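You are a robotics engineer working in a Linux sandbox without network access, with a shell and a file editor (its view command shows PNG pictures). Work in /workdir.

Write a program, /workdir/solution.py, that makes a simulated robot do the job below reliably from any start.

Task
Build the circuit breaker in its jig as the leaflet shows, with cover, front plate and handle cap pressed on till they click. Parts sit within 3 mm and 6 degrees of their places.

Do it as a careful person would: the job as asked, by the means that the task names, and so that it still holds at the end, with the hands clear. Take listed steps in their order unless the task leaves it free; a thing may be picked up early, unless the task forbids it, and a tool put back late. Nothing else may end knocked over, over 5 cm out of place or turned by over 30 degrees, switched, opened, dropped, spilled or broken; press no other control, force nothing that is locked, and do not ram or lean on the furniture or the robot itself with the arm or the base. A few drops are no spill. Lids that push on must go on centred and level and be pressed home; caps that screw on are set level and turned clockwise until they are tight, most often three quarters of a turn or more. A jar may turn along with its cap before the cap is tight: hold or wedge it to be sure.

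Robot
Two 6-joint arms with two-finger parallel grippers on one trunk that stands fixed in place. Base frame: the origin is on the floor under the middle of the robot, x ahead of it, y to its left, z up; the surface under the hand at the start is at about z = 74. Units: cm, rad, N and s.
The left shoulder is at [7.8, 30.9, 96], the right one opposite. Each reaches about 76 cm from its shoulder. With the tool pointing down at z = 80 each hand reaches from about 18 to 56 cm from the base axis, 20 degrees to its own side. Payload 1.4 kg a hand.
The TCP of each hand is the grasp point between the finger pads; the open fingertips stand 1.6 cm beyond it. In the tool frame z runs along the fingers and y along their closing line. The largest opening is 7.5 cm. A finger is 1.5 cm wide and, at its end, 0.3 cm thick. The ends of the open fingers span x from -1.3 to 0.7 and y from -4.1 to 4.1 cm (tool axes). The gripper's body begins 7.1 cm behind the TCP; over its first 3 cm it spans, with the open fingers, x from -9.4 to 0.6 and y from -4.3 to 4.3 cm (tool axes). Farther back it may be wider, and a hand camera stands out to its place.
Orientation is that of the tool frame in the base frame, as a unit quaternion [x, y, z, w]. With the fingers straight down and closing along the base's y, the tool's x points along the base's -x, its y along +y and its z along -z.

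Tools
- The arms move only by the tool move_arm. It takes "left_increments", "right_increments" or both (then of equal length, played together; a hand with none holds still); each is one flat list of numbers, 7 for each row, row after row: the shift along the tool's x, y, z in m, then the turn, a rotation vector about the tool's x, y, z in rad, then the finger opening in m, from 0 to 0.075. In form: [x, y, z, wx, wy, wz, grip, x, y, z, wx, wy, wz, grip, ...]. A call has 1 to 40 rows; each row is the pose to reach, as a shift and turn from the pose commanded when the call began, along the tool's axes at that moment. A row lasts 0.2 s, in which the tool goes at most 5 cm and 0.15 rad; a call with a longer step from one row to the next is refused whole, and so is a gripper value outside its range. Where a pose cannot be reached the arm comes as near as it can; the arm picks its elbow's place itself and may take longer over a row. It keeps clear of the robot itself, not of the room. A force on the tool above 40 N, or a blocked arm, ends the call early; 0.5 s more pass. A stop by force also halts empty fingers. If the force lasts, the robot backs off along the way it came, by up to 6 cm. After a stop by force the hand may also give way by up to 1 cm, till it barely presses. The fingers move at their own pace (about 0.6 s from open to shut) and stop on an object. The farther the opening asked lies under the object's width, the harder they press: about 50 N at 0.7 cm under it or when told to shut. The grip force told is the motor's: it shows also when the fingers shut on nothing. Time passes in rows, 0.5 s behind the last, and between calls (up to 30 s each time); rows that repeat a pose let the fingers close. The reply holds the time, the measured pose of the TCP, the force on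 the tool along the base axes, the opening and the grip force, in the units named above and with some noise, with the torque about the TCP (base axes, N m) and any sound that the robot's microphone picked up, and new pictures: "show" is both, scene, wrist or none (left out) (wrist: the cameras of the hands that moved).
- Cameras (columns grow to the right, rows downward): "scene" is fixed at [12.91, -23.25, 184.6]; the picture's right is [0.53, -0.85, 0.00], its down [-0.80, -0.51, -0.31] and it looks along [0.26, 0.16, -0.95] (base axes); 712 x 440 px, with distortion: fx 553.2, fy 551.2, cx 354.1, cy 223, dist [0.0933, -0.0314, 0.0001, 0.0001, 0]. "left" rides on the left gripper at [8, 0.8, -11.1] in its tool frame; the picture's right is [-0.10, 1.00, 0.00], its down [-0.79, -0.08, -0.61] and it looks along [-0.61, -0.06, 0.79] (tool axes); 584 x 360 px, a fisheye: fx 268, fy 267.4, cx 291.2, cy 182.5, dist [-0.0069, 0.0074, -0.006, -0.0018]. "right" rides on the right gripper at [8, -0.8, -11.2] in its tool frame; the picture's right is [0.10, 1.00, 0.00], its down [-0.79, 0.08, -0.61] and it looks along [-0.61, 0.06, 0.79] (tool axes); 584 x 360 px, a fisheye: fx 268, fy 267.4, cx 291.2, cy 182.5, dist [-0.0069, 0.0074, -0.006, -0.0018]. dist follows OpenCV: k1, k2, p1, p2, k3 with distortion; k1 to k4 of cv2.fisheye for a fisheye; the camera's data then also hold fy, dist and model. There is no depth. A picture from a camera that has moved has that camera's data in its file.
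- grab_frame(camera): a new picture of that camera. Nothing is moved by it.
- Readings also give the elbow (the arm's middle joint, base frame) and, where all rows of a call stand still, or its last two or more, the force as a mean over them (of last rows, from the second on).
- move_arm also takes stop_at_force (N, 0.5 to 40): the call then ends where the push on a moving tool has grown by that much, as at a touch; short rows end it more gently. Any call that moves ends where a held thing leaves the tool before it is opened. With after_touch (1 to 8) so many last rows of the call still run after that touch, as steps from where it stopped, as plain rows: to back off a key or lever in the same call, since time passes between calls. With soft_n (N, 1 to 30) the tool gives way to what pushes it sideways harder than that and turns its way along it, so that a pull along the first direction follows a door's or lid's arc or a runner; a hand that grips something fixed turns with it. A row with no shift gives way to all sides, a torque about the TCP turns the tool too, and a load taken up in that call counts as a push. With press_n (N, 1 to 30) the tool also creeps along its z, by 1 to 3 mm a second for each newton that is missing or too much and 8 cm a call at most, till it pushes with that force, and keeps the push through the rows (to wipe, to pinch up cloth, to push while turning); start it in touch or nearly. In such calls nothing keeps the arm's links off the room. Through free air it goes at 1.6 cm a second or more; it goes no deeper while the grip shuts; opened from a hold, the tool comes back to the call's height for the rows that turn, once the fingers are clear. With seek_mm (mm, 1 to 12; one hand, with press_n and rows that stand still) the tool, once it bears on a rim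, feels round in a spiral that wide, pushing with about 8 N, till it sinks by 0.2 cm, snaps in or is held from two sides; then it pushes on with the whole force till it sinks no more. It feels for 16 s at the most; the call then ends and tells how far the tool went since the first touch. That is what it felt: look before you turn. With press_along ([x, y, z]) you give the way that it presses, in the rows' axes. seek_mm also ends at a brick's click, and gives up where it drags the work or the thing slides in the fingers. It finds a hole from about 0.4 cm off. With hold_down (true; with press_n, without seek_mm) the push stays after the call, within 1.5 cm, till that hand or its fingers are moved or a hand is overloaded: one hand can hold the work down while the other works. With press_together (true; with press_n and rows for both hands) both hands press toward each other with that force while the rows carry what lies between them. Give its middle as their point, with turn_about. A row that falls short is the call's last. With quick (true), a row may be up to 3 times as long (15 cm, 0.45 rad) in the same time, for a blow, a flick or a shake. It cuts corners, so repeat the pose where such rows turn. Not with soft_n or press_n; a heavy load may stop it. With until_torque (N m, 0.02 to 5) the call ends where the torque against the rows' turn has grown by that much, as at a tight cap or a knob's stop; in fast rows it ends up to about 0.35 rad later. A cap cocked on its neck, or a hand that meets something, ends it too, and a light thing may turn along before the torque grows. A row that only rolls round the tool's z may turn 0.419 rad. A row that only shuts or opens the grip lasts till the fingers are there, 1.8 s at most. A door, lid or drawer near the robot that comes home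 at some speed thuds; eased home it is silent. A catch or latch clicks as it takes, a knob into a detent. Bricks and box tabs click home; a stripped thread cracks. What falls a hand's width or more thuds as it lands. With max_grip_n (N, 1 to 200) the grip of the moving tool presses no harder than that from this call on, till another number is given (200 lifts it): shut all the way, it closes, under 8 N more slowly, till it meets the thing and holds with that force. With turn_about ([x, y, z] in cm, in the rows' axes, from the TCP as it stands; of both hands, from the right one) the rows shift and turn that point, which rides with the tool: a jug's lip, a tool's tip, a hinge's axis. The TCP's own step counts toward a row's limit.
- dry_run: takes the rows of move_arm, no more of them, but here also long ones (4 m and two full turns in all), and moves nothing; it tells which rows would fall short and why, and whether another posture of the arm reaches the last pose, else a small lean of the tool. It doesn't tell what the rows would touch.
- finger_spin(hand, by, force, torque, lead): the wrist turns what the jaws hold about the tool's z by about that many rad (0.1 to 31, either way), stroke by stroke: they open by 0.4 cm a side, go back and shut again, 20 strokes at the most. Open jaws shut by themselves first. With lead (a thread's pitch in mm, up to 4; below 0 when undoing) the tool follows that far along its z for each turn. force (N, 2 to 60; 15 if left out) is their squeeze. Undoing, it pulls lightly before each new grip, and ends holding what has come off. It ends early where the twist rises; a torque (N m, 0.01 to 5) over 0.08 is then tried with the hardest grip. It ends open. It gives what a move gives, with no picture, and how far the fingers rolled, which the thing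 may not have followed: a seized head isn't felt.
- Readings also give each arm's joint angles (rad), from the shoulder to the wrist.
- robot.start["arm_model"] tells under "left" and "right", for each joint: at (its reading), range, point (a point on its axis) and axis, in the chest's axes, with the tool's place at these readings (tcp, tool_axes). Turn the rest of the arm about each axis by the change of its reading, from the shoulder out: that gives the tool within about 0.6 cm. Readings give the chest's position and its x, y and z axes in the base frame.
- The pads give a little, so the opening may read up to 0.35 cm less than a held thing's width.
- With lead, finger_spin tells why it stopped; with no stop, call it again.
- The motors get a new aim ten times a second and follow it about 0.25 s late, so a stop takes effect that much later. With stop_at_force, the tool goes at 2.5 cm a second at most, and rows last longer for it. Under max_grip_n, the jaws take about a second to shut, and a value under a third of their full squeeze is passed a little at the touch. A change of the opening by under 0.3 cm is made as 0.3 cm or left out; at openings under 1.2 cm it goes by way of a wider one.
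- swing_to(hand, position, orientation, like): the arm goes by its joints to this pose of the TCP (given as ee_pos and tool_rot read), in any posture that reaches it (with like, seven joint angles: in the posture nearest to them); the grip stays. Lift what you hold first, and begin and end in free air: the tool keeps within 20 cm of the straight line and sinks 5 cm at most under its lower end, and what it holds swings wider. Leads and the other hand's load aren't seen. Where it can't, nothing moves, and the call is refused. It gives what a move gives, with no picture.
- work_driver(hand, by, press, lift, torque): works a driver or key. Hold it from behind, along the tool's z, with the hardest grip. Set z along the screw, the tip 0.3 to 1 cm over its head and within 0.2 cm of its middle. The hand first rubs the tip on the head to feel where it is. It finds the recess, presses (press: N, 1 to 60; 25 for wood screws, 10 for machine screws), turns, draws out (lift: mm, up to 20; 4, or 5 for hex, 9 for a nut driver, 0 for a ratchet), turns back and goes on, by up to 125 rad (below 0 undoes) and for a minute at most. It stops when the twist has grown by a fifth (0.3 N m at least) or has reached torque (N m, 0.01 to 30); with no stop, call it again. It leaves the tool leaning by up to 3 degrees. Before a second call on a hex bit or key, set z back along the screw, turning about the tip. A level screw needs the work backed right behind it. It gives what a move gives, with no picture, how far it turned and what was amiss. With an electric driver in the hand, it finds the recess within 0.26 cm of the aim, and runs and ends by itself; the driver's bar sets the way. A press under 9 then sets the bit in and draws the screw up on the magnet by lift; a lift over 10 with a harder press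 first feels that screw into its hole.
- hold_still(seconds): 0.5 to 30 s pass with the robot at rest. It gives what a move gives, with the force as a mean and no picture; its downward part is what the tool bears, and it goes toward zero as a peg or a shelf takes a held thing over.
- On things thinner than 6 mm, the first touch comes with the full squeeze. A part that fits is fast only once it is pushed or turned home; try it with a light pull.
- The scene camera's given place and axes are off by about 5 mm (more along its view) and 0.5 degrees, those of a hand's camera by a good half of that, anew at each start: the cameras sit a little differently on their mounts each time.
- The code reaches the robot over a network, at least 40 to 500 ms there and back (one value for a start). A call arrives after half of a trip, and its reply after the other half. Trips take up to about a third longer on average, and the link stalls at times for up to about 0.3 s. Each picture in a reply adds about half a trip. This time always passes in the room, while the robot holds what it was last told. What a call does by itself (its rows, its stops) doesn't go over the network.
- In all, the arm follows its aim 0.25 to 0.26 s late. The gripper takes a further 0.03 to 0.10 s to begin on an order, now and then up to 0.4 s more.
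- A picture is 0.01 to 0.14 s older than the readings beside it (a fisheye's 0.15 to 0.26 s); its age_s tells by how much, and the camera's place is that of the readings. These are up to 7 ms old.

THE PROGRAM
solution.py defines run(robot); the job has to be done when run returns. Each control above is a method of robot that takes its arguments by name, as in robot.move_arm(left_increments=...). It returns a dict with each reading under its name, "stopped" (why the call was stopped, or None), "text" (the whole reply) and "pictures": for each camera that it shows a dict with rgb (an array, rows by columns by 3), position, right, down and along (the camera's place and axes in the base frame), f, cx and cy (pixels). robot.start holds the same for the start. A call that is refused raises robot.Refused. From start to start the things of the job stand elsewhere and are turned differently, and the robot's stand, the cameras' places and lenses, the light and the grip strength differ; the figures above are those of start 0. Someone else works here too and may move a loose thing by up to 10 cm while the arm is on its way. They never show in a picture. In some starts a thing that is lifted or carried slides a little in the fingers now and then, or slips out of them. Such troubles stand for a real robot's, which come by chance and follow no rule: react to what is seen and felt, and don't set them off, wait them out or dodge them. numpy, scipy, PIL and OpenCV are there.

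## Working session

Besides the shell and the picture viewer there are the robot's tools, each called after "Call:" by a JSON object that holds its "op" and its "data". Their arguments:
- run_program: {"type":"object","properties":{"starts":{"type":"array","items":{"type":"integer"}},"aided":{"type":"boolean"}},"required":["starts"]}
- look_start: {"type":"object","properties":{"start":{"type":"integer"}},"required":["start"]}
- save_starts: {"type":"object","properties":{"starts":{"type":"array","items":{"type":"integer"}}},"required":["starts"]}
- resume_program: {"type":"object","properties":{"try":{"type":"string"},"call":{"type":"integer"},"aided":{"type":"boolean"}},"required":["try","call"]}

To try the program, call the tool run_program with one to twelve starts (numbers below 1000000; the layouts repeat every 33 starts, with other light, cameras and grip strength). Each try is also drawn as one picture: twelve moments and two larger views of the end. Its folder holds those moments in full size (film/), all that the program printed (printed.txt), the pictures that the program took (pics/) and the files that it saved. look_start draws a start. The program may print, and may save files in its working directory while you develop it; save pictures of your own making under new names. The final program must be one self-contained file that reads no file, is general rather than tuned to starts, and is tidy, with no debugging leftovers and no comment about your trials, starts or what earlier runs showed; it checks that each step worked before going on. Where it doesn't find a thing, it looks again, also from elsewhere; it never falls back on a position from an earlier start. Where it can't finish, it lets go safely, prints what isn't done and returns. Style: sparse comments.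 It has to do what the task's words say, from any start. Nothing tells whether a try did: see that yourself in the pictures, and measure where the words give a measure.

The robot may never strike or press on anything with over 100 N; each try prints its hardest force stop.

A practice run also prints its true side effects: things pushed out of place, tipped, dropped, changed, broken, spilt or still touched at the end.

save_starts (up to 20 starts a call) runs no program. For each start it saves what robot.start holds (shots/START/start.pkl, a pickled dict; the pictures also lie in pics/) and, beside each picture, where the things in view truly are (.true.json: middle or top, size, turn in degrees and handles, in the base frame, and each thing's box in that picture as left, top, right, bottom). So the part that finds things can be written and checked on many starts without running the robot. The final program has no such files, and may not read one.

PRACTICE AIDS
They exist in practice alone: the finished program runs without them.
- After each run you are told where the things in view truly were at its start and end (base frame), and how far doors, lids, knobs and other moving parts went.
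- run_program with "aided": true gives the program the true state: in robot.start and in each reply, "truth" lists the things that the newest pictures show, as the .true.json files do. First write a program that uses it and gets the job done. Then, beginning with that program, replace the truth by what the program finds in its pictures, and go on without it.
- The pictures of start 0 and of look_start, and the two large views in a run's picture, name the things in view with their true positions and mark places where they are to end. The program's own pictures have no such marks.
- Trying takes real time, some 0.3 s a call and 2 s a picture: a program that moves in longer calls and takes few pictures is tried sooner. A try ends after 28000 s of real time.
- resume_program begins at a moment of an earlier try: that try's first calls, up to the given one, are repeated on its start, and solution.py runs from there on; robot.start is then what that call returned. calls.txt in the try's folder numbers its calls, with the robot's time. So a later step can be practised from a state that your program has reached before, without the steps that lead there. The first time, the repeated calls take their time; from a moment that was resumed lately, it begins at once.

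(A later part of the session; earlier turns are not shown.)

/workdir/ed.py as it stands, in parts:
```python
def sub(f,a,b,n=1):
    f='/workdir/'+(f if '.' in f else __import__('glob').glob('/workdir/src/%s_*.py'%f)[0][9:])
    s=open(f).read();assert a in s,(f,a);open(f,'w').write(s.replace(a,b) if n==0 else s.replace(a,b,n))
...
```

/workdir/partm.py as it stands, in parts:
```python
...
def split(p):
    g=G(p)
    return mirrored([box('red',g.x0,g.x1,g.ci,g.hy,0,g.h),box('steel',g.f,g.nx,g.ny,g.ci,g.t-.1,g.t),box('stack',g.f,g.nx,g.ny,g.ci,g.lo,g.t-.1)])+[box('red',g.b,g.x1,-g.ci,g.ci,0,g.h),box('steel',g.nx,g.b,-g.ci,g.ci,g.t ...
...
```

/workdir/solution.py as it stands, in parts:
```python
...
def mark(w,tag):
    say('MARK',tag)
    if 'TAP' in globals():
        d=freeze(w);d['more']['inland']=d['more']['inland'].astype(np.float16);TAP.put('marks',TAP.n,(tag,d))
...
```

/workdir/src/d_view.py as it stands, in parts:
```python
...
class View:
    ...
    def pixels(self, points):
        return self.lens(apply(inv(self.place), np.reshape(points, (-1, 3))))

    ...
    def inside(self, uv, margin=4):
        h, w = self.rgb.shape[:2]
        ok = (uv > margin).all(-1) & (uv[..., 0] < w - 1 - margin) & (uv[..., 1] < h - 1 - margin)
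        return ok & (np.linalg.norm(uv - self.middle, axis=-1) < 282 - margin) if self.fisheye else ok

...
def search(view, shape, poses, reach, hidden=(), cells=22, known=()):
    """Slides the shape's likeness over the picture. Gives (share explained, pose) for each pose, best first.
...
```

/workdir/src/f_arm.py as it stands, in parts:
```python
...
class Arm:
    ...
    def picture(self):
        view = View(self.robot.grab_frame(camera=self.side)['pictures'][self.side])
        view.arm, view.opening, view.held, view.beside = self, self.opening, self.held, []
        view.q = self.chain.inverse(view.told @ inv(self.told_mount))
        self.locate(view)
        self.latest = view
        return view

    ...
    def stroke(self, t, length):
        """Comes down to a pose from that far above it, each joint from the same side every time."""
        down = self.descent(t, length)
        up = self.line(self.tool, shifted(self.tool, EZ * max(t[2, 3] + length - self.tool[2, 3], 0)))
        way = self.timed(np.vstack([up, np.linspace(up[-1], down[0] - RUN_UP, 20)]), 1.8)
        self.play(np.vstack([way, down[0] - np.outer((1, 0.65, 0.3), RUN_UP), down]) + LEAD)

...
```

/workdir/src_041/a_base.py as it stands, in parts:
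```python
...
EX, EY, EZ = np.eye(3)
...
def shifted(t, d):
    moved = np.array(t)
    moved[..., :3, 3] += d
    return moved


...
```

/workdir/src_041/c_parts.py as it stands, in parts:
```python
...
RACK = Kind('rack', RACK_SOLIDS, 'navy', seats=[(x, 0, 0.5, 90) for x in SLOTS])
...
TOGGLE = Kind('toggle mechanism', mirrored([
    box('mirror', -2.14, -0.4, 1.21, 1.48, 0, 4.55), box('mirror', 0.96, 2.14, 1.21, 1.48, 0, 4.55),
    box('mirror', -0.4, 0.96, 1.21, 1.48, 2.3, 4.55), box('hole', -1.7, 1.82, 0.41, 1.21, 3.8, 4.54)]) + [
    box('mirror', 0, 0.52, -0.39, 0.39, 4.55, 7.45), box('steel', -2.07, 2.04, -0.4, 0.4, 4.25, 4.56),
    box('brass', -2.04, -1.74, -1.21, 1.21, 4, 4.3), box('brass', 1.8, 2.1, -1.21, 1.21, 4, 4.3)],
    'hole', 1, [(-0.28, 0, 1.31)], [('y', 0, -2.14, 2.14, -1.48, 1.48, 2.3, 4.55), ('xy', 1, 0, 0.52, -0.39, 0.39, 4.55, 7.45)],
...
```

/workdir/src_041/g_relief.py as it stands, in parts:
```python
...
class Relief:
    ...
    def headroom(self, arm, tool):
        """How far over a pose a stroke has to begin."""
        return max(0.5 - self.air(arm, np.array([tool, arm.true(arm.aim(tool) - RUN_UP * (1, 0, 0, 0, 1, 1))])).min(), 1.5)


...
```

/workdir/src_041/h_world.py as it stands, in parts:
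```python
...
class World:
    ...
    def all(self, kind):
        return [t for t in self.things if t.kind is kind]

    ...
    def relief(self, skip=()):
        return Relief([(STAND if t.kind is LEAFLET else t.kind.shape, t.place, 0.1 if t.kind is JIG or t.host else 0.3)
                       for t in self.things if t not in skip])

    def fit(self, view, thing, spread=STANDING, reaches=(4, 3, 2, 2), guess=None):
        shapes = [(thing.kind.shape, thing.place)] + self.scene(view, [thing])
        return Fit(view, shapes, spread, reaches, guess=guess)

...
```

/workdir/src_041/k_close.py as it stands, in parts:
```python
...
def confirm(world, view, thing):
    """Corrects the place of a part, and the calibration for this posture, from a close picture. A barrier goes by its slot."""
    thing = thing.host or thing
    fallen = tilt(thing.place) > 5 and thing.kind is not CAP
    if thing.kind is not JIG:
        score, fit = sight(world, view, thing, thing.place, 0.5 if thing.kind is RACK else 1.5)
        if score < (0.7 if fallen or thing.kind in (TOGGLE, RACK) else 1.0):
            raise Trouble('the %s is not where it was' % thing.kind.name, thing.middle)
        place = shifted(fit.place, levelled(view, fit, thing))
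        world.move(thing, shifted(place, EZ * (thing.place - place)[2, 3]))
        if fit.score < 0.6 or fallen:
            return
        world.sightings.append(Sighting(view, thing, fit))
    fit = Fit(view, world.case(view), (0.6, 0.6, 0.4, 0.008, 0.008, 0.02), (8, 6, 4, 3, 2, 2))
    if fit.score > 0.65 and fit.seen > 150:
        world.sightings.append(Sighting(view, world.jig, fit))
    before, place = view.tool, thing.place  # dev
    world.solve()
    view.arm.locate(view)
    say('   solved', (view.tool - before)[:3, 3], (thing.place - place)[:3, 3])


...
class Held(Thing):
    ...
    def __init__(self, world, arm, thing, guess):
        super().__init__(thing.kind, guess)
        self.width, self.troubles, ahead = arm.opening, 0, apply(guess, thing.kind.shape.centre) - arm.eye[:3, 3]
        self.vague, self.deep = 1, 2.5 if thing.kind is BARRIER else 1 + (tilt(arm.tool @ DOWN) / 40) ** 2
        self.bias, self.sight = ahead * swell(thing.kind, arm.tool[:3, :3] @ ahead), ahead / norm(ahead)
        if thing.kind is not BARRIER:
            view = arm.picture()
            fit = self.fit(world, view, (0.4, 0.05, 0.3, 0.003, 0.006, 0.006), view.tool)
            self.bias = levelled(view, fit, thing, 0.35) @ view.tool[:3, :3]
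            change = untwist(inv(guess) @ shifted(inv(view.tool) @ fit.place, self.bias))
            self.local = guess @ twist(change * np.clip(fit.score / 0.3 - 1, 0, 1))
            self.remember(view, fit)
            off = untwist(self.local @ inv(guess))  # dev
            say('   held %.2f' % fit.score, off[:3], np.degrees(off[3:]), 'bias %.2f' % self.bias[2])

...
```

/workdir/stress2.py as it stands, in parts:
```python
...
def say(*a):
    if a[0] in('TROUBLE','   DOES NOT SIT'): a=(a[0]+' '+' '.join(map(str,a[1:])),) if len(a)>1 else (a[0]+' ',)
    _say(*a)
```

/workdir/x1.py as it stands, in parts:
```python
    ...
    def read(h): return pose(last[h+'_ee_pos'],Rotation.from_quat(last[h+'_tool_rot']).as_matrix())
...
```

```bash
cd /workdir && python3 - <<'E'
import re,glob
for f in sorted(glob.glob('runs/0[2-4]*_start*/say.txt')):
    L=open(f).read().split('\n')
    for i,l in enumerate(L):
        m=re.search(r'sight (-?[\d.]+)\+([\d.]+)',l)
        if m and i+1<len(L) and 'TROUBLE' in L[i+1] and float(m[2])>0.5:
            print(f.split('/')[1],l[:70],'|',L[i+1][:60])
E
```

```text
020_start3 387    sight 0.88+0.80 [ 0.04 -0.05  0.1 ] 0.5 | 387 TROUBLE something stands next to the handle cap
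021_start6 527    sight 0.07+0.52 [-0.23 -0.26  0.06] 0.5 | 527 TROUBLE the phase barrier is not where it was
021_start6 537    sight 0.08+0.51 [-0.23 -0.15  0.11] 0.9 | 537 TROUBLE the phase barrier is not where it was
022_start12 105    sight 0.78+0.57 [ 0.33 -0.31  0.2 ] 0.9 | 105 TROUBLE something stands next to the phase barrier
022_start2 57    sight 0.59+0.57 [-0.01  0.06  0.17] 0.3 | 57 TROUBLE something stands next to the phase barrier
022_start2 111    sight 0.84+0.58 [-0.09  0.13 -0.04] 0.2 | 111 TROUBLE something stands next to the phase barrier
022_start22 57    sight 0.68+0.57 [-0.06 -0.2   0.16] 0.2 | 57 TROUBLE something stands next to the phase barrier
022_start22 103    sight 0.69+0.57 [-0.15 -0.11  0.22] 0.2 | 103 TROUBLE something stands next to the phase barrier
022_start22 113    sight 0.78+0.58 [-0.04 -0.24  0.22] 0.2 | 113 TROUBLE something stands next to the phase barrier
022_start6 103    sight 0.42+0.57 [ 0.01 -0.07  0.39] 0.0 | 103 TROUBLE something stands next to the phase barrier
022_start7 122    sight 0.78+0.59 [-0.04  0.08  0.29] 0.1 | 122 TROUBLE something stands next to the phase barrier
023_start29 137    sight 0.48+0.68 [-0.04  0.13  0.32] 0.2 | 137 TROUBLE something stands next to the fixed contact
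023_start55 243    sight 0.08+0.92 [-0.02 -0.15 -0.06] -0.3 | 243 TROUBLE the trip unit is not where it was
026_start22 267    sight 0.22+0.66 [-0.13 -0.17  0.11] 0.2 | 267 TROUBLE something stands next to the splitter pack
039_start150 264    sight 0.16+0.80 [ 0.07 -0.01 -0.06] 0.2 | 264 TROUBLE the trip unit is not where it was
039_start154 221    sight 0.07+0.90 [ 0.05 -0.12 -0.06] -0.9 | 221 TROUBLE the trip unit is not where it was
042_start203 166    sight 0.57+0.75 [0.19 0.17 0.23] 0.8 | 166 TROUBLE something stands next to the fixed contact
042_start205 417    sight 0.01+0.67 [ 0.01 -0.04 -0.03] -0.2 | 417 TROUBLE the splitter pack is not where it was
042_start205 434    sight -0.09+0.62 [ 0.27 -0.08  0.  ] -7.3 | 434 TROUBLE the splitter pack is not where it was
042_start205 451    sight -0.07+0.68 [ 0.11 -0.04 -0.06] -8.8 | 451 TROUBLE the splitter pack is not where it was
042_start205 468    sight -0.47+0.64 [0.21 0.   0.03] -8.0 | 468 TROUBLE the splitter pack is not where it was
042_start205 485    sight -0.10+0.66 [ 0.19 -0.03 -0.02] -7.3 | 485 TROUBLE the splitter pack is not where it was
042_start205 502    sight -0.35+0.63 [ 0.14  0.04 -0.06] -8.5 | 502 TROUBLE the splitter pack is not where it was
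042_start205 519    sight -0.13+0.61 [ 0.11 -0.04 -0.02] -7.2 | 519 TROUBLE the splitter pack is not where it was
042_start205 536    sight -0.40+0.63 [ 0.16 -0.04  0.01] -6.4 | 536 TROUBLE the splitter pack is not where it was
042_start205 553    sight -0.10+0.66 [ 0.08  0.01 -0.02] -7.3 | 553 TROUBLE the splitter pack is not where it was
042_start205 570    sight -0.40+0.62 [0.12 0.   0.01] -7.0 | 570 TROUBLE the splitter pack is not where it was
042_start205 587    sight -0.13+0.69 [ 0.19  0.01 -0.07] -7.0 | 587 TROUBLE the splitter pack is not where it was
042_start211 423    sight 0.07+0.86 [-0.11 -0.37 -0.13] -0.9 | 423 TROUBLE the trip unit is not where it was
042_start211 439    sight -0.09+0.89 [ 0.12 -0.23 -0.14] -0.6 | 439 TROUBLE the trip unit is not where it was
042_start211 454    sight 0.05+0.83 [ 0.19 -0.18 -0.34] -0.2 | 454 TROUBLE the trip unit is not where it was
042_start211 469    sight 0.02+0.84 [ 0.1  -0.26 -0.34] -0.0 | 469 TROUBLE the trip unit is not where it was
042_start211 484    sight -0.06+0.86 [ 0.05 -0.2  -0.16] -1.1 | 484 TROUBLE the trip unit is not where it was
042_start211 499    sight -0.12+0.83 [ 0.19 -0.25 -0.31] -0.3 | 499 TROUBLE the trip unit is not where it was
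042_start211 514    sight 0.07+0.87 [ 0.17 -0.16 -0.27] -0.3 | 514 TROUBLE the trip unit is not where it was
042_start211 529    sight 0.02+0.87 [ 0.1  -0.27 -0.32] -0.0 | 529 TROUBLE the trip unit is not where it was
042_start211 544    sight -0.08+0.88 [ 0.16 -0.26 -0.31] -1.0 | 544 TROUBLE the trip unit is not where it was
042_start211 559    sight 0.06+0.85 [ 0.16 -0.19 -0.29] 0.1 | 559 TROUBLE the trip unit is not where it was
042_start211 574    sight -0.15+0.84 [ 0.16 -0.25 -0.29] -0.3 | 574 TROUBLE the trip unit is not where it was
042_start211 589    sight -0.02+0.87 [ 0.19 -0.29 -0.42] -1.0 | 589 TROUBLE the trip unit is not where it was
```

```bash
cd /workdir && grep -n "TROUBLE" runs/042_start205/say.txt | cut -c1-150 | tail -22
```

```text
87:125 TROUBLE the fixed contact slipped out of the fingers
127:198 TROUBLE the fixed contact slipped out of the fingers
178:267 TROUBLE the splitter pack was dropped
186:284 TROUBLE the splitter pack is not where it was
223:327 TROUBLE the splitter pack slipped out of the fingers
271:394 TROUBLE the splitter pack slipped out of the fingers
279:417 TROUBLE the splitter pack is not where it was
288:434 TROUBLE the splitter pack is not where it was
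297:451 TROUBLE the splitter pack is not where it was
306:468 TROUBLE the splitter pack is not where it was
315:485 TROUBLE the splitter pack is not where it was
324:502 TROUBLE the splitter pack is not where it was
333:519 TROUBLE the splitter pack is not where it was
342:536 TROUBLE the splitter pack is not where it was
351:553 TROUBLE the splitter pack is not where it was
360:570 TROUBLE the splitter pack is not where it was
369:587 TROUBLE the splitter pack is not where it was
```

```bash
cd /workdir && python3 - <<'E'
import re,glob
for f in sorted(glob.glob('runs/0[2-4]*_start*/say.txt')):
    L=open(f).read().split('\n')
    for i,l in enumerate(L):
        m=re.search(r'sight (-?[\d.]+)\+([\d.]+)',l)
        if m and i+1<len(L) and 'not where' in L[i+1] and 0.3<float(m[2])<=0.5 and int(f[5:8])>=25:
            nxt=[x for x in L[i+2:i+8] if 'still there' in x or 'looked' in x or 'found' in x]
            print(f.split('/')[1],l[:60],'|',L[i+1][16:30],'|',' '.join(x[4:80] for x in nxt[:2])[:110])
E
sed -n 272,290p runs/042_start205/say.txt | cut -c1-220
```

```text
025_start104 88    sight -1.17+0.36 [ 4.51 -0.54  0.1 ] 0.7 | ixed contact i |   still there? splitter pack [51.9  22.95 75.97] 1.95 [0.87 0.81]   still there? splitter pack [46.34  6.12 75
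026_start1 58    sight -0.70+0.38 [ 1.37 -1.28  0.27] -3.2 | ixed contact i |   still there? handle cap [41.35  2.57 74.65] 2.06 [0.83 0.92 0.95]   still there? contact crossbar [31.93 -0.
026_start19 531    sight 0.43+0.42 [-0.07 -0.47 -0.42] -0.8 | shunt release  |    still there? front plate [ 33.84 -37.14  74.69] 1.73 [0.69 0.68]    still there? shunt release [ 40.16 -26.
401    still there? toggle mechanism [62.15 -6.09 77.72] 1.01 [0.67 0.69 0.53]
401    looked; missing []
401 MARK 1
413    astray splitter pack 1.57 [65.62  7.79 75.29] [-1.  0.  0.] | 1.24 [65.54  7.83 75.29] [-1.  0.  0.] | 0.81 [65.44  8.1  75.29] [1. 0. 0.] | 0.78 [65.45  8.09 75.29] [1. 0. 0.] | 0.80 [65.48  8.25 75.29] [1. 0. 0.
413 splitter pack [52.29  4.99 75.29] spli [66.  8.] Ly40/40>[52.  5.]=22.4
416    rehearsed [ 0.08 -0.06  0.34]
417    sight 0.01+0.67 [ 0.01 -0.04 -0.03] -0.2
417 TROUBLE the splitter pack is not where it was
422    still there? toggle mechanism [62.15 -6.1  77.72] 1.05 [0.7  0.68]
422    still there? splitter pack [65.62  7.79 75.29] 0.98 [0.59 0.62]
422    looked; missing []
422 MARK 2
430    astray splitter pack 1.41 [65.36  8.14 75.29] [-1.  0.  0.] | 1.09 [65.4   8.15 75.29] [-1.  0.  0.] | 0.01 [65.4   9.99 75.78] [0.99 0.15 0.01] | 0.29 [64.18  6.97 76.15] [-1.    0.06  0.01] | -0.07 [65.39  9.97 
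430 splitter pack [39.49  5.91 75.29] spli [65.  8.] Ly40/40>[39.  6.]=7.6
433    rehearsed [-0.03  0.08  0.01]
434    sight -0.09+0.62 [ 0.27 -0.08  0.  ] -7.3
434 TROUBLE the splitter pack is not where it was
439    still there? toggle mechanism [62.14 -6.1  77.72] 1.03 [0.71 0.63]
439    still there? splitter pack [65.36  8.14 75.29] 0.90 [0.62 0.64]
```

```bash
cd /workdir && cat ed.py | head -30 && python3 - <<'E'
from ed import *
sub('k',"if score < (0.7 if fallen or thing.kind in (TOGGLE, RACK) else 1.0):","if score < (0.7 if fallen or thing.kind in (TOGGLE, RACK) else 1.0) and fit.score < 0.56:")
sub('l',"""    view = arm.picture()
    confirm(world, view, thing)
    signs""","""    view = arm.picture()
    if not view.inside(view.pixels(thing.middle), 25).all():
        lower = shifted(thing.place @ plan.grasp, EZ * 5)
        arm.stroke(lower, world.relief().headroom(arm, lower))
        view = arm.picture()
    confirm(world, view, thing)
    signs""")
E
cat stress2.py; for s in 208 209 210; do echo == $s; grep -n "TROUBLE" runs/042_start$s/say.txt | cut -c1-150 | tail -22; done
```

```text
def sub(f,a,b,n=1):
    f='/workdir/'+(f if '.' in f else __import__('glob').glob('/workdir/src/%s_*.py'%f)[0][9:])
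    s=open(f).read();assert a in s,(f,a);open(f,'w').write(s.replace(a,b) if n==0 else s.replace(a,b,n))
def between(f,a,b,new):
    f='/workdir/'+(f if '.' in f else __import__('glob').glob('/workdir/src/%s_*.py'%f)[0][9:])
    s=open(f).read();i=s.index(a);j=s.index(b,i+1) if b else len(s);open(f,'w').write(s[:i]+new+s[j:])

_travel=World.travel;DROPS=[None,set(),None];SKIP=[];SEATING=[False]
_steps=open_steps
def open_steps(world): return [(k,s) for k,s in _steps(world) if not any(s is x for x in SKIP)]
_feel=feel_in
def feel_in(world,plan):
    SEATING[0]=True
    try: _feel(world,plan)
    finally: SEATING[0]=False
def _drop(world,arm,goal,*a):
    if DROPS[0] is None and world.all(JIG): DROPS[0]=np.random.default_rng(int(world.jig.middle[0]*1e6))
    rng=DROPS[0]
    if arm.held and SEATING[0] and len(_steps(world)) not in DROPS[1]:
        DROPS[1].add(len(_steps(world)));name=arm.held.kind.name
        if rng.random()<(0.15 if arm.held.kind.count>1 else 0.4):
            world.park(world.other(arm));rows=arm.timed(route(arm,goal,world.relief()),4.0)
            k=max(len(rows)-1-int(rng.integers(0,5)),3)
            arm.play(rows[:k-2]);w=arm.held.width;arm.held=None;arm.play(rows[k-2:k+1],w+2.5);say('DROPPED',name,k,len(rows),arm.tool[:3,3]-world.jig.middle)
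            print('dropped',TAP.n,name)
            raise Trouble('the %s was dropped'%name,arm.tool[:3,3])
    _travel(world,arm,goal,*a)
World.travel=_drop
_say=say
def say(*a):
    if a[0] in('TROUBLE','   DOES NOT SIT'): a=(a[0]+' '+' '.join(map(str,a[1:])),) if len(a)>1 else (a[0]+' ',)
    _say(*a)
== 208
164:181 TROUBLE the splitter pack is not where it was
210:236 TROUBLE the trip unit was dropped
360:405 TROUBLE the spot for the toggle mechanism is not free
427:469 TROUBLE the alarm switch was dropped
444:495 TROUBLE the alarm switch is not where it was
668:738 TROUBLE the phase barrier was dropped
704:797 TROUBLE the phase barrier was dropped
708:828 TROUBLE no phase barrier is to be seen
711:852 TROUBLE no phase barrier is to be seen
714:876 TROUBLE no phase barrier is to be seen
717:900 TROUBLE no phase barrier is to be seen
720:924 TROUBLE no phase barrier is to be seen
723:948 TROUBLE no phase barrier is to be seen
726:972 TROUBLE no phase barrier is to be seen
729:996 TROUBLE no phase barrier is to be seen
732:1020 TROUBLE no phase barrier is to be seen
736:1044 TROUBLE no phase barrier is to be seen
739:1054 TROUBLE the phase barrier is not where it was
== 209
164:184 TROUBLE the splitter pack was dropped
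176:199 TROUBLE the splitter pack is not in its place
332:370 TROUBLE the contact crossbar was dropped
344:385 TROUBLE the contact crossbar is not in its place
396:444 TROUBLE the toggle mechanism was dropped
402:474 TROUBLE no toggle mechanism is to be seen
405:498 TROUBLE no toggle mechanism is to be seen
408:518 TROUBLE no toggle mechanism is to be seen
411:538 TROUBLE no toggle mechanism is to be seen
414:562 TROUBLE no toggle mechanism is to be seen
417:586 TROUBLE no toggle mechanism is to be seen
420:610 TROUBLE no toggle mechanism is to be seen
423:634 TROUBLE no toggle mechanism is to be seen
426:654 TROUBLE no toggle mechanism is to be seen
429:678 TROUBLE no toggle mechanism is to be seen
432:702 TROUBLE no toggle mechanism is to be seen
== 210
453:592 TROUBLE the toggle mechanism is not in its place
457:623 TROUBLE no toggle mechanism is to be seen
460:647 TROUBLE no toggle mechanism is to be seen
464:671 TROUBLE no toggle mechanism is to be seen
533:764 TROUBLE the cover was dropped
583:823 TROUBLE the alarm switch was dropped
604:842 TROUBLE the alarm switch is not in its place
744:1043 TROUBLE the front plate was dropped
765:1062 TROUBLE the front plate is not in its place
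844:1144 TROUBLE the handle cap was dropped
936:1246 TROUBLE the phase barrier was dropped
951:1268 TROUBLE the phase barrier is not in its place
956:1299 TROUBLE no phase barrier is to be seen
959:1309 TROUBLE the phase barrier is not where it was
964:1339 TROUBLE no phase barrier is to be seen
967:1349 TROUBLE the phase barrier is not where it was
971:1379 TROUBLE no phase barrier is to be seen
975:1403 TROUBLE no phase barrier is to be seen
1012:1454 TROUBLE the phase barrier is not where it was
1017:1484 TROUBLE no phase barrier is to be seen
1026:1499 TROUBLE the fingers missed the phase barrier
1031:1529 TROUBLE no phase barrier is to be seen
```

```bash
cd /workdir && awk '$1>=540 && $1<=725' runs/042_start210/say.txt | grep -v 'rehearsed\|solved\|MARK\|   jig\|  at \|still [0-9]\|host' | cut -c1-200
```

```text
540    peck [-0.02 -0.05  0.31] [-0.28  0.12 -0.2 ] 0.34 [-0.7  0.8  1.1] False
541    peck [-0.02 -0.04 -0.16] [-0.2   0.2  -0.19] -0.28 [-1.6 -0.6  2.9] False
542    peck [-0.01  0.08 -0.19] [ 0.04  0.1  -0.04] -0.90 [-1.4 -1.4  3.7] False
542    aim [-0. -0.] through 0.97 drop 0.00
542    end [ 0.04  0.15 -0.22]
546    sits 0.89 241
546    off [-0.01  0.03 -0.09] [ 0.53  0.12 -0.08] misfit 0.9
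549    sight 0.67+0.75 [-0.12 -0.16  0.11] -0.4
549    sight 0.54+0.67 [-0.14 -0.19  0.11] -0.4
549    examine toggle mechanism [11.38  9.71]
549 toggle mechanism [33.   8.5 74. ] togg [48. 32.] Ly0/0>[33.  8.]=2.5
553    sight 0.69+0.75 [-0.23 -0.21  0.18] -0.3
555    grip 2.92 of 2.96
556    held 0.70 [ 0.07 -0.02  0.  ] [-0.13 -0.01 -0.11] bias 0.12
560    down [-0.03  0.03 -0.01] [0.7 1.4 5.6]
563 toggle mechanism [-0.28  0.    1.31] togg [33.  9.] Ry0/0=0.7
568    sight 0.74+0.73 [ 0.3  -0.16  0.12] -0.3
570    grip 2.90 of 2.96
571    held 0.75 [ 0.    0.01 -0.02] [-0.05  0.04  0.17] bias 0.10
573 DROPPED toggle mechanism 23 25 [-1.19  0.36 10.55]
573 TROUBLE the toggle mechanism was dropped
579    still there? cover [ 30.58 -26.49  76.61] 2.00 [0.88]
579    looked; missing []
581    sits 0.26 238
583    sits 0.22 257
585    sits 0.18 275
588    sits 0.23 277
590    sits 0.24 211
592    sits 0.29 260
592 TROUBLE the toggle mechanism is not in its place
599    looked; missing ['toggle mechanism']
623    looked; missing ['toggle mechanism']
623 TROUBLE no toggle mechanism is to be seen
647    looked; missing ['toggle mechanism']
647 TROUBLE no toggle mechanism is to be seen
671    stray toggle mechanism 0.53 445 [ 42.01 -11.63  80.32] [ 0.01  1.   -0.02]
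671    looked; missing []
671 TROUBLE no toggle mechanism is to be seen
681    astray toggle mechanism 0.55 [42.18 -9.54 78.52] [0.59 0.78 0.22] | 0.45 [ 42.5  -12.87  79.56] [ 0.58 -0.63  0.51] | 0.47 [ 43.17 -10.42  79.3 ] [0.59 0.58 0.56] | 0.46 [42.95 -9.89 79.7 ] [0.
681 toggle mechanism [ 38.92 -34.48  76.4 ] togg [ 42. -12.] Rx0/0>[ 39. -34.]=1.9
684    sight 0.85+0.51 [ 0.02 -0.01  0.13] -0.4
686    grip 4.25 of 0.60
687    held 0.66 [-0.03 -0.03  0.02] [ 0.26  0.12 -0.73] bias 0.08
691    down [-0.06  0.01 -0.69] [ 0.3  0.5 -0.2]
704    astray toggle mechanism 1.75 [ 42.49 -35.41  75.48] [0. 1. 0.] | 1.34 [ 42.51 -35.41  75.48] [ 0. -1.  0.] | 0.54 [ 42.37 -35.57  75.76] [ 0.86  0.51 -0.07] | 0.52 [ 41.51 -36.31  77.  ] [0.14 
706    sight 1.38+0.90 [-0.02  0.02  0.16] 0.1
706    sight 1.09+0.46 [-0.    0.03  0.14] 0.4
706    examine toggle mechanism [18.29 12.45]
706 toggle mechanism [ 42.5  -35.5   74.37] togg [ 42. -35.] Rx20/56>[ 42. -36.]=4.6
710    sight 1.26+0.84 [0.13 0.02 0.3 ] 0.4
713    grip 0.55 of 0.52
714    held 0.91 [-0.02  0.   -0.04] [0.3  0.04 0.32] bias 0.16
719    hand 0.88 [0.01 0.   0.04] [ 0.17 -0.35  0.06] moved 0.02
720    down [ 0.25 -0.04 -0.03] [-1.9  0.2  5.5]
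```

```bash
cd /workdir && ./build.sh devlog.py && echo "042_start201 376" > resume.txt && cat build.sh && grep -n "resume" devlog.py | head
```

```text
#!/bin/bash
cd /workdir; cat src/*.py "$@" > solution.py
63:        for line in open('/workdir/resume.txt'):
65:        print('resumed',f,n)
```

Call:
{"op": "resume_program", "data": {"try": "042_start201", "call": 376}}

```text
start 201: the program ran to its end; ended at 1607 s after 318 calls; force stops 0; side effects: none; picture: runs/043_start201/film.png
truly, at the start (base frame, cm): fixed contact middle [55.4, -37.9, 75.7], turned 115.0 degrees; splitter pack middle [54.7, 0.1, 76.0], turned -80.0 degrees; trip unit middle [27.1, -23.3, 76.2], turned 0.0 degrees; fixed contact middle [24.5, 5.2, 75.7], turned 137.0 degrees; splitter pack middle [52.8, 22.2, 76.0], turned 4.0 degrees; trip unit middle [37.8, -45.9, 76.2], turned 170.0 degrees; fixed contact middle [55.1, -10.9, 75.7], turned 170.0 degrees; splitter pack middle [42.0, 21.8, 76.0], turned 34.0 degrees; trip unit middle [43.0, -58.2, 76.2], turned -7.0 degrees; contact crossbar middle [25.9, -7.7, 75.3], turned -109.0 degrees; toggle mechanism middle [28.2, 11.6, 77.8], turned 106.0 degrees; alarm switch middle [65.7, -40.6, 75.1], turned 64.0 degrees; shunt release middle [25.1, -62.4, 75.1], turned 152.0 degrees; phase barrier middle [36.1, 14.0, 77.3], turned 0.0 degrees; phase barrier middle [38.7, 14.0, 77.3], turned 0.0 degrees; phase barrier middle [41.3, 14.0, 77.3], turned 0.0 degrees
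truly, at the end (base frame, cm): fixed contact middle [45.2, -16.7, 77.0], turned -90.0 degrees; trip unit middle [34.5, -16.6, 77.5], turned -91.0 degrees; fixed contact middle [45.2, -20.0, 77.0], turned -90.0 degrees; trip unit middle [34.5, -20.1, 77.5], turned -90.0 degrees; fixed contact middle [45.1, -23.5, 77.0], turned -90.0 degrees; trip unit middle [34.6, -23.4, 77.5], turned -90.0 degrees; phase barrier middle [50.0, -21.7, 78.0], turned -90.0 degrees; phase barrier middle [50.0, -18.3, 78.0], turned -90.0 degrees; phase barrier middle [29.9, -21.7, 78.0], turned 90.0 degrees; phase barrier middle [29.9, -18.3, 78.0], turned 90.0 degrees; vented cover middle [40.0, -20.0, 79.3], turned -90.0 degrees; front plate middle [40.0, -20.0, 81.1], turned -90.0 degrees; handle cap middle [39.8, -20.0, 83.1], turned 92.0 degrees
resumed 042_start201 376
667 TROUBLE the phase barrier does not go in
The circuit breaker is built.
calls 694 pictures 82 real 902 cpu 66 MB 255
```

```bash
cd /workdir && rm resume.txt; head -16 runs/043_start201/say.txt | cut -c1-160; python3 final.py solution.py && cp solution.py tidy_044.py && wc -l solution.py && grep -c "say(\|mark(\|# dev" solution.py
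```

```text
376 MARK 0
378    sight 1.16+0.87 [ 0.33 -0.14 -0.12] -0.4
378    solved [ 0. -0.  0.] [-0.04  0.    0.  ]
378    examine alarm switch [7.44 6.24]
378 alarm switch [ 40.   -33.75  74.  ] alar [ 68. -39.] Ry45/45>[ 40. -34.]=5.9
380    rehearsed [0.1  0.09 0.01]
383    sight 1.25+0.86 [ 0.1   0.19 -0.17] 1.5
383    solved [ 0.01 -0.    0.01] [-0.07 -0.02  0.  ]
385    at [-0.27 -0.02 -0.22] [-0.13 -0.34  0.15] [1.  0.7 1.2]
387    at [-0.04 -0.01 -0.09] [ 0.15  0.02 -0.06] [-0.2  0.2  1.8]
388    grip 2.12 of 2.20
389    held 0.64 [ 0.16  0.02 -0.22] [0.   0.11 0.03] bias -0.10
391    rehearsed [-0.06  0.02 -0.26]
392    still 0.47 of 0.47
393    down [-0.04  0.19  0.07] [-3.5 -0.4  8.5]
396 MARK 0
unused in lying {'rest'}
undefined set()
lines 2707 longest 141
2706 solution.py
0
```

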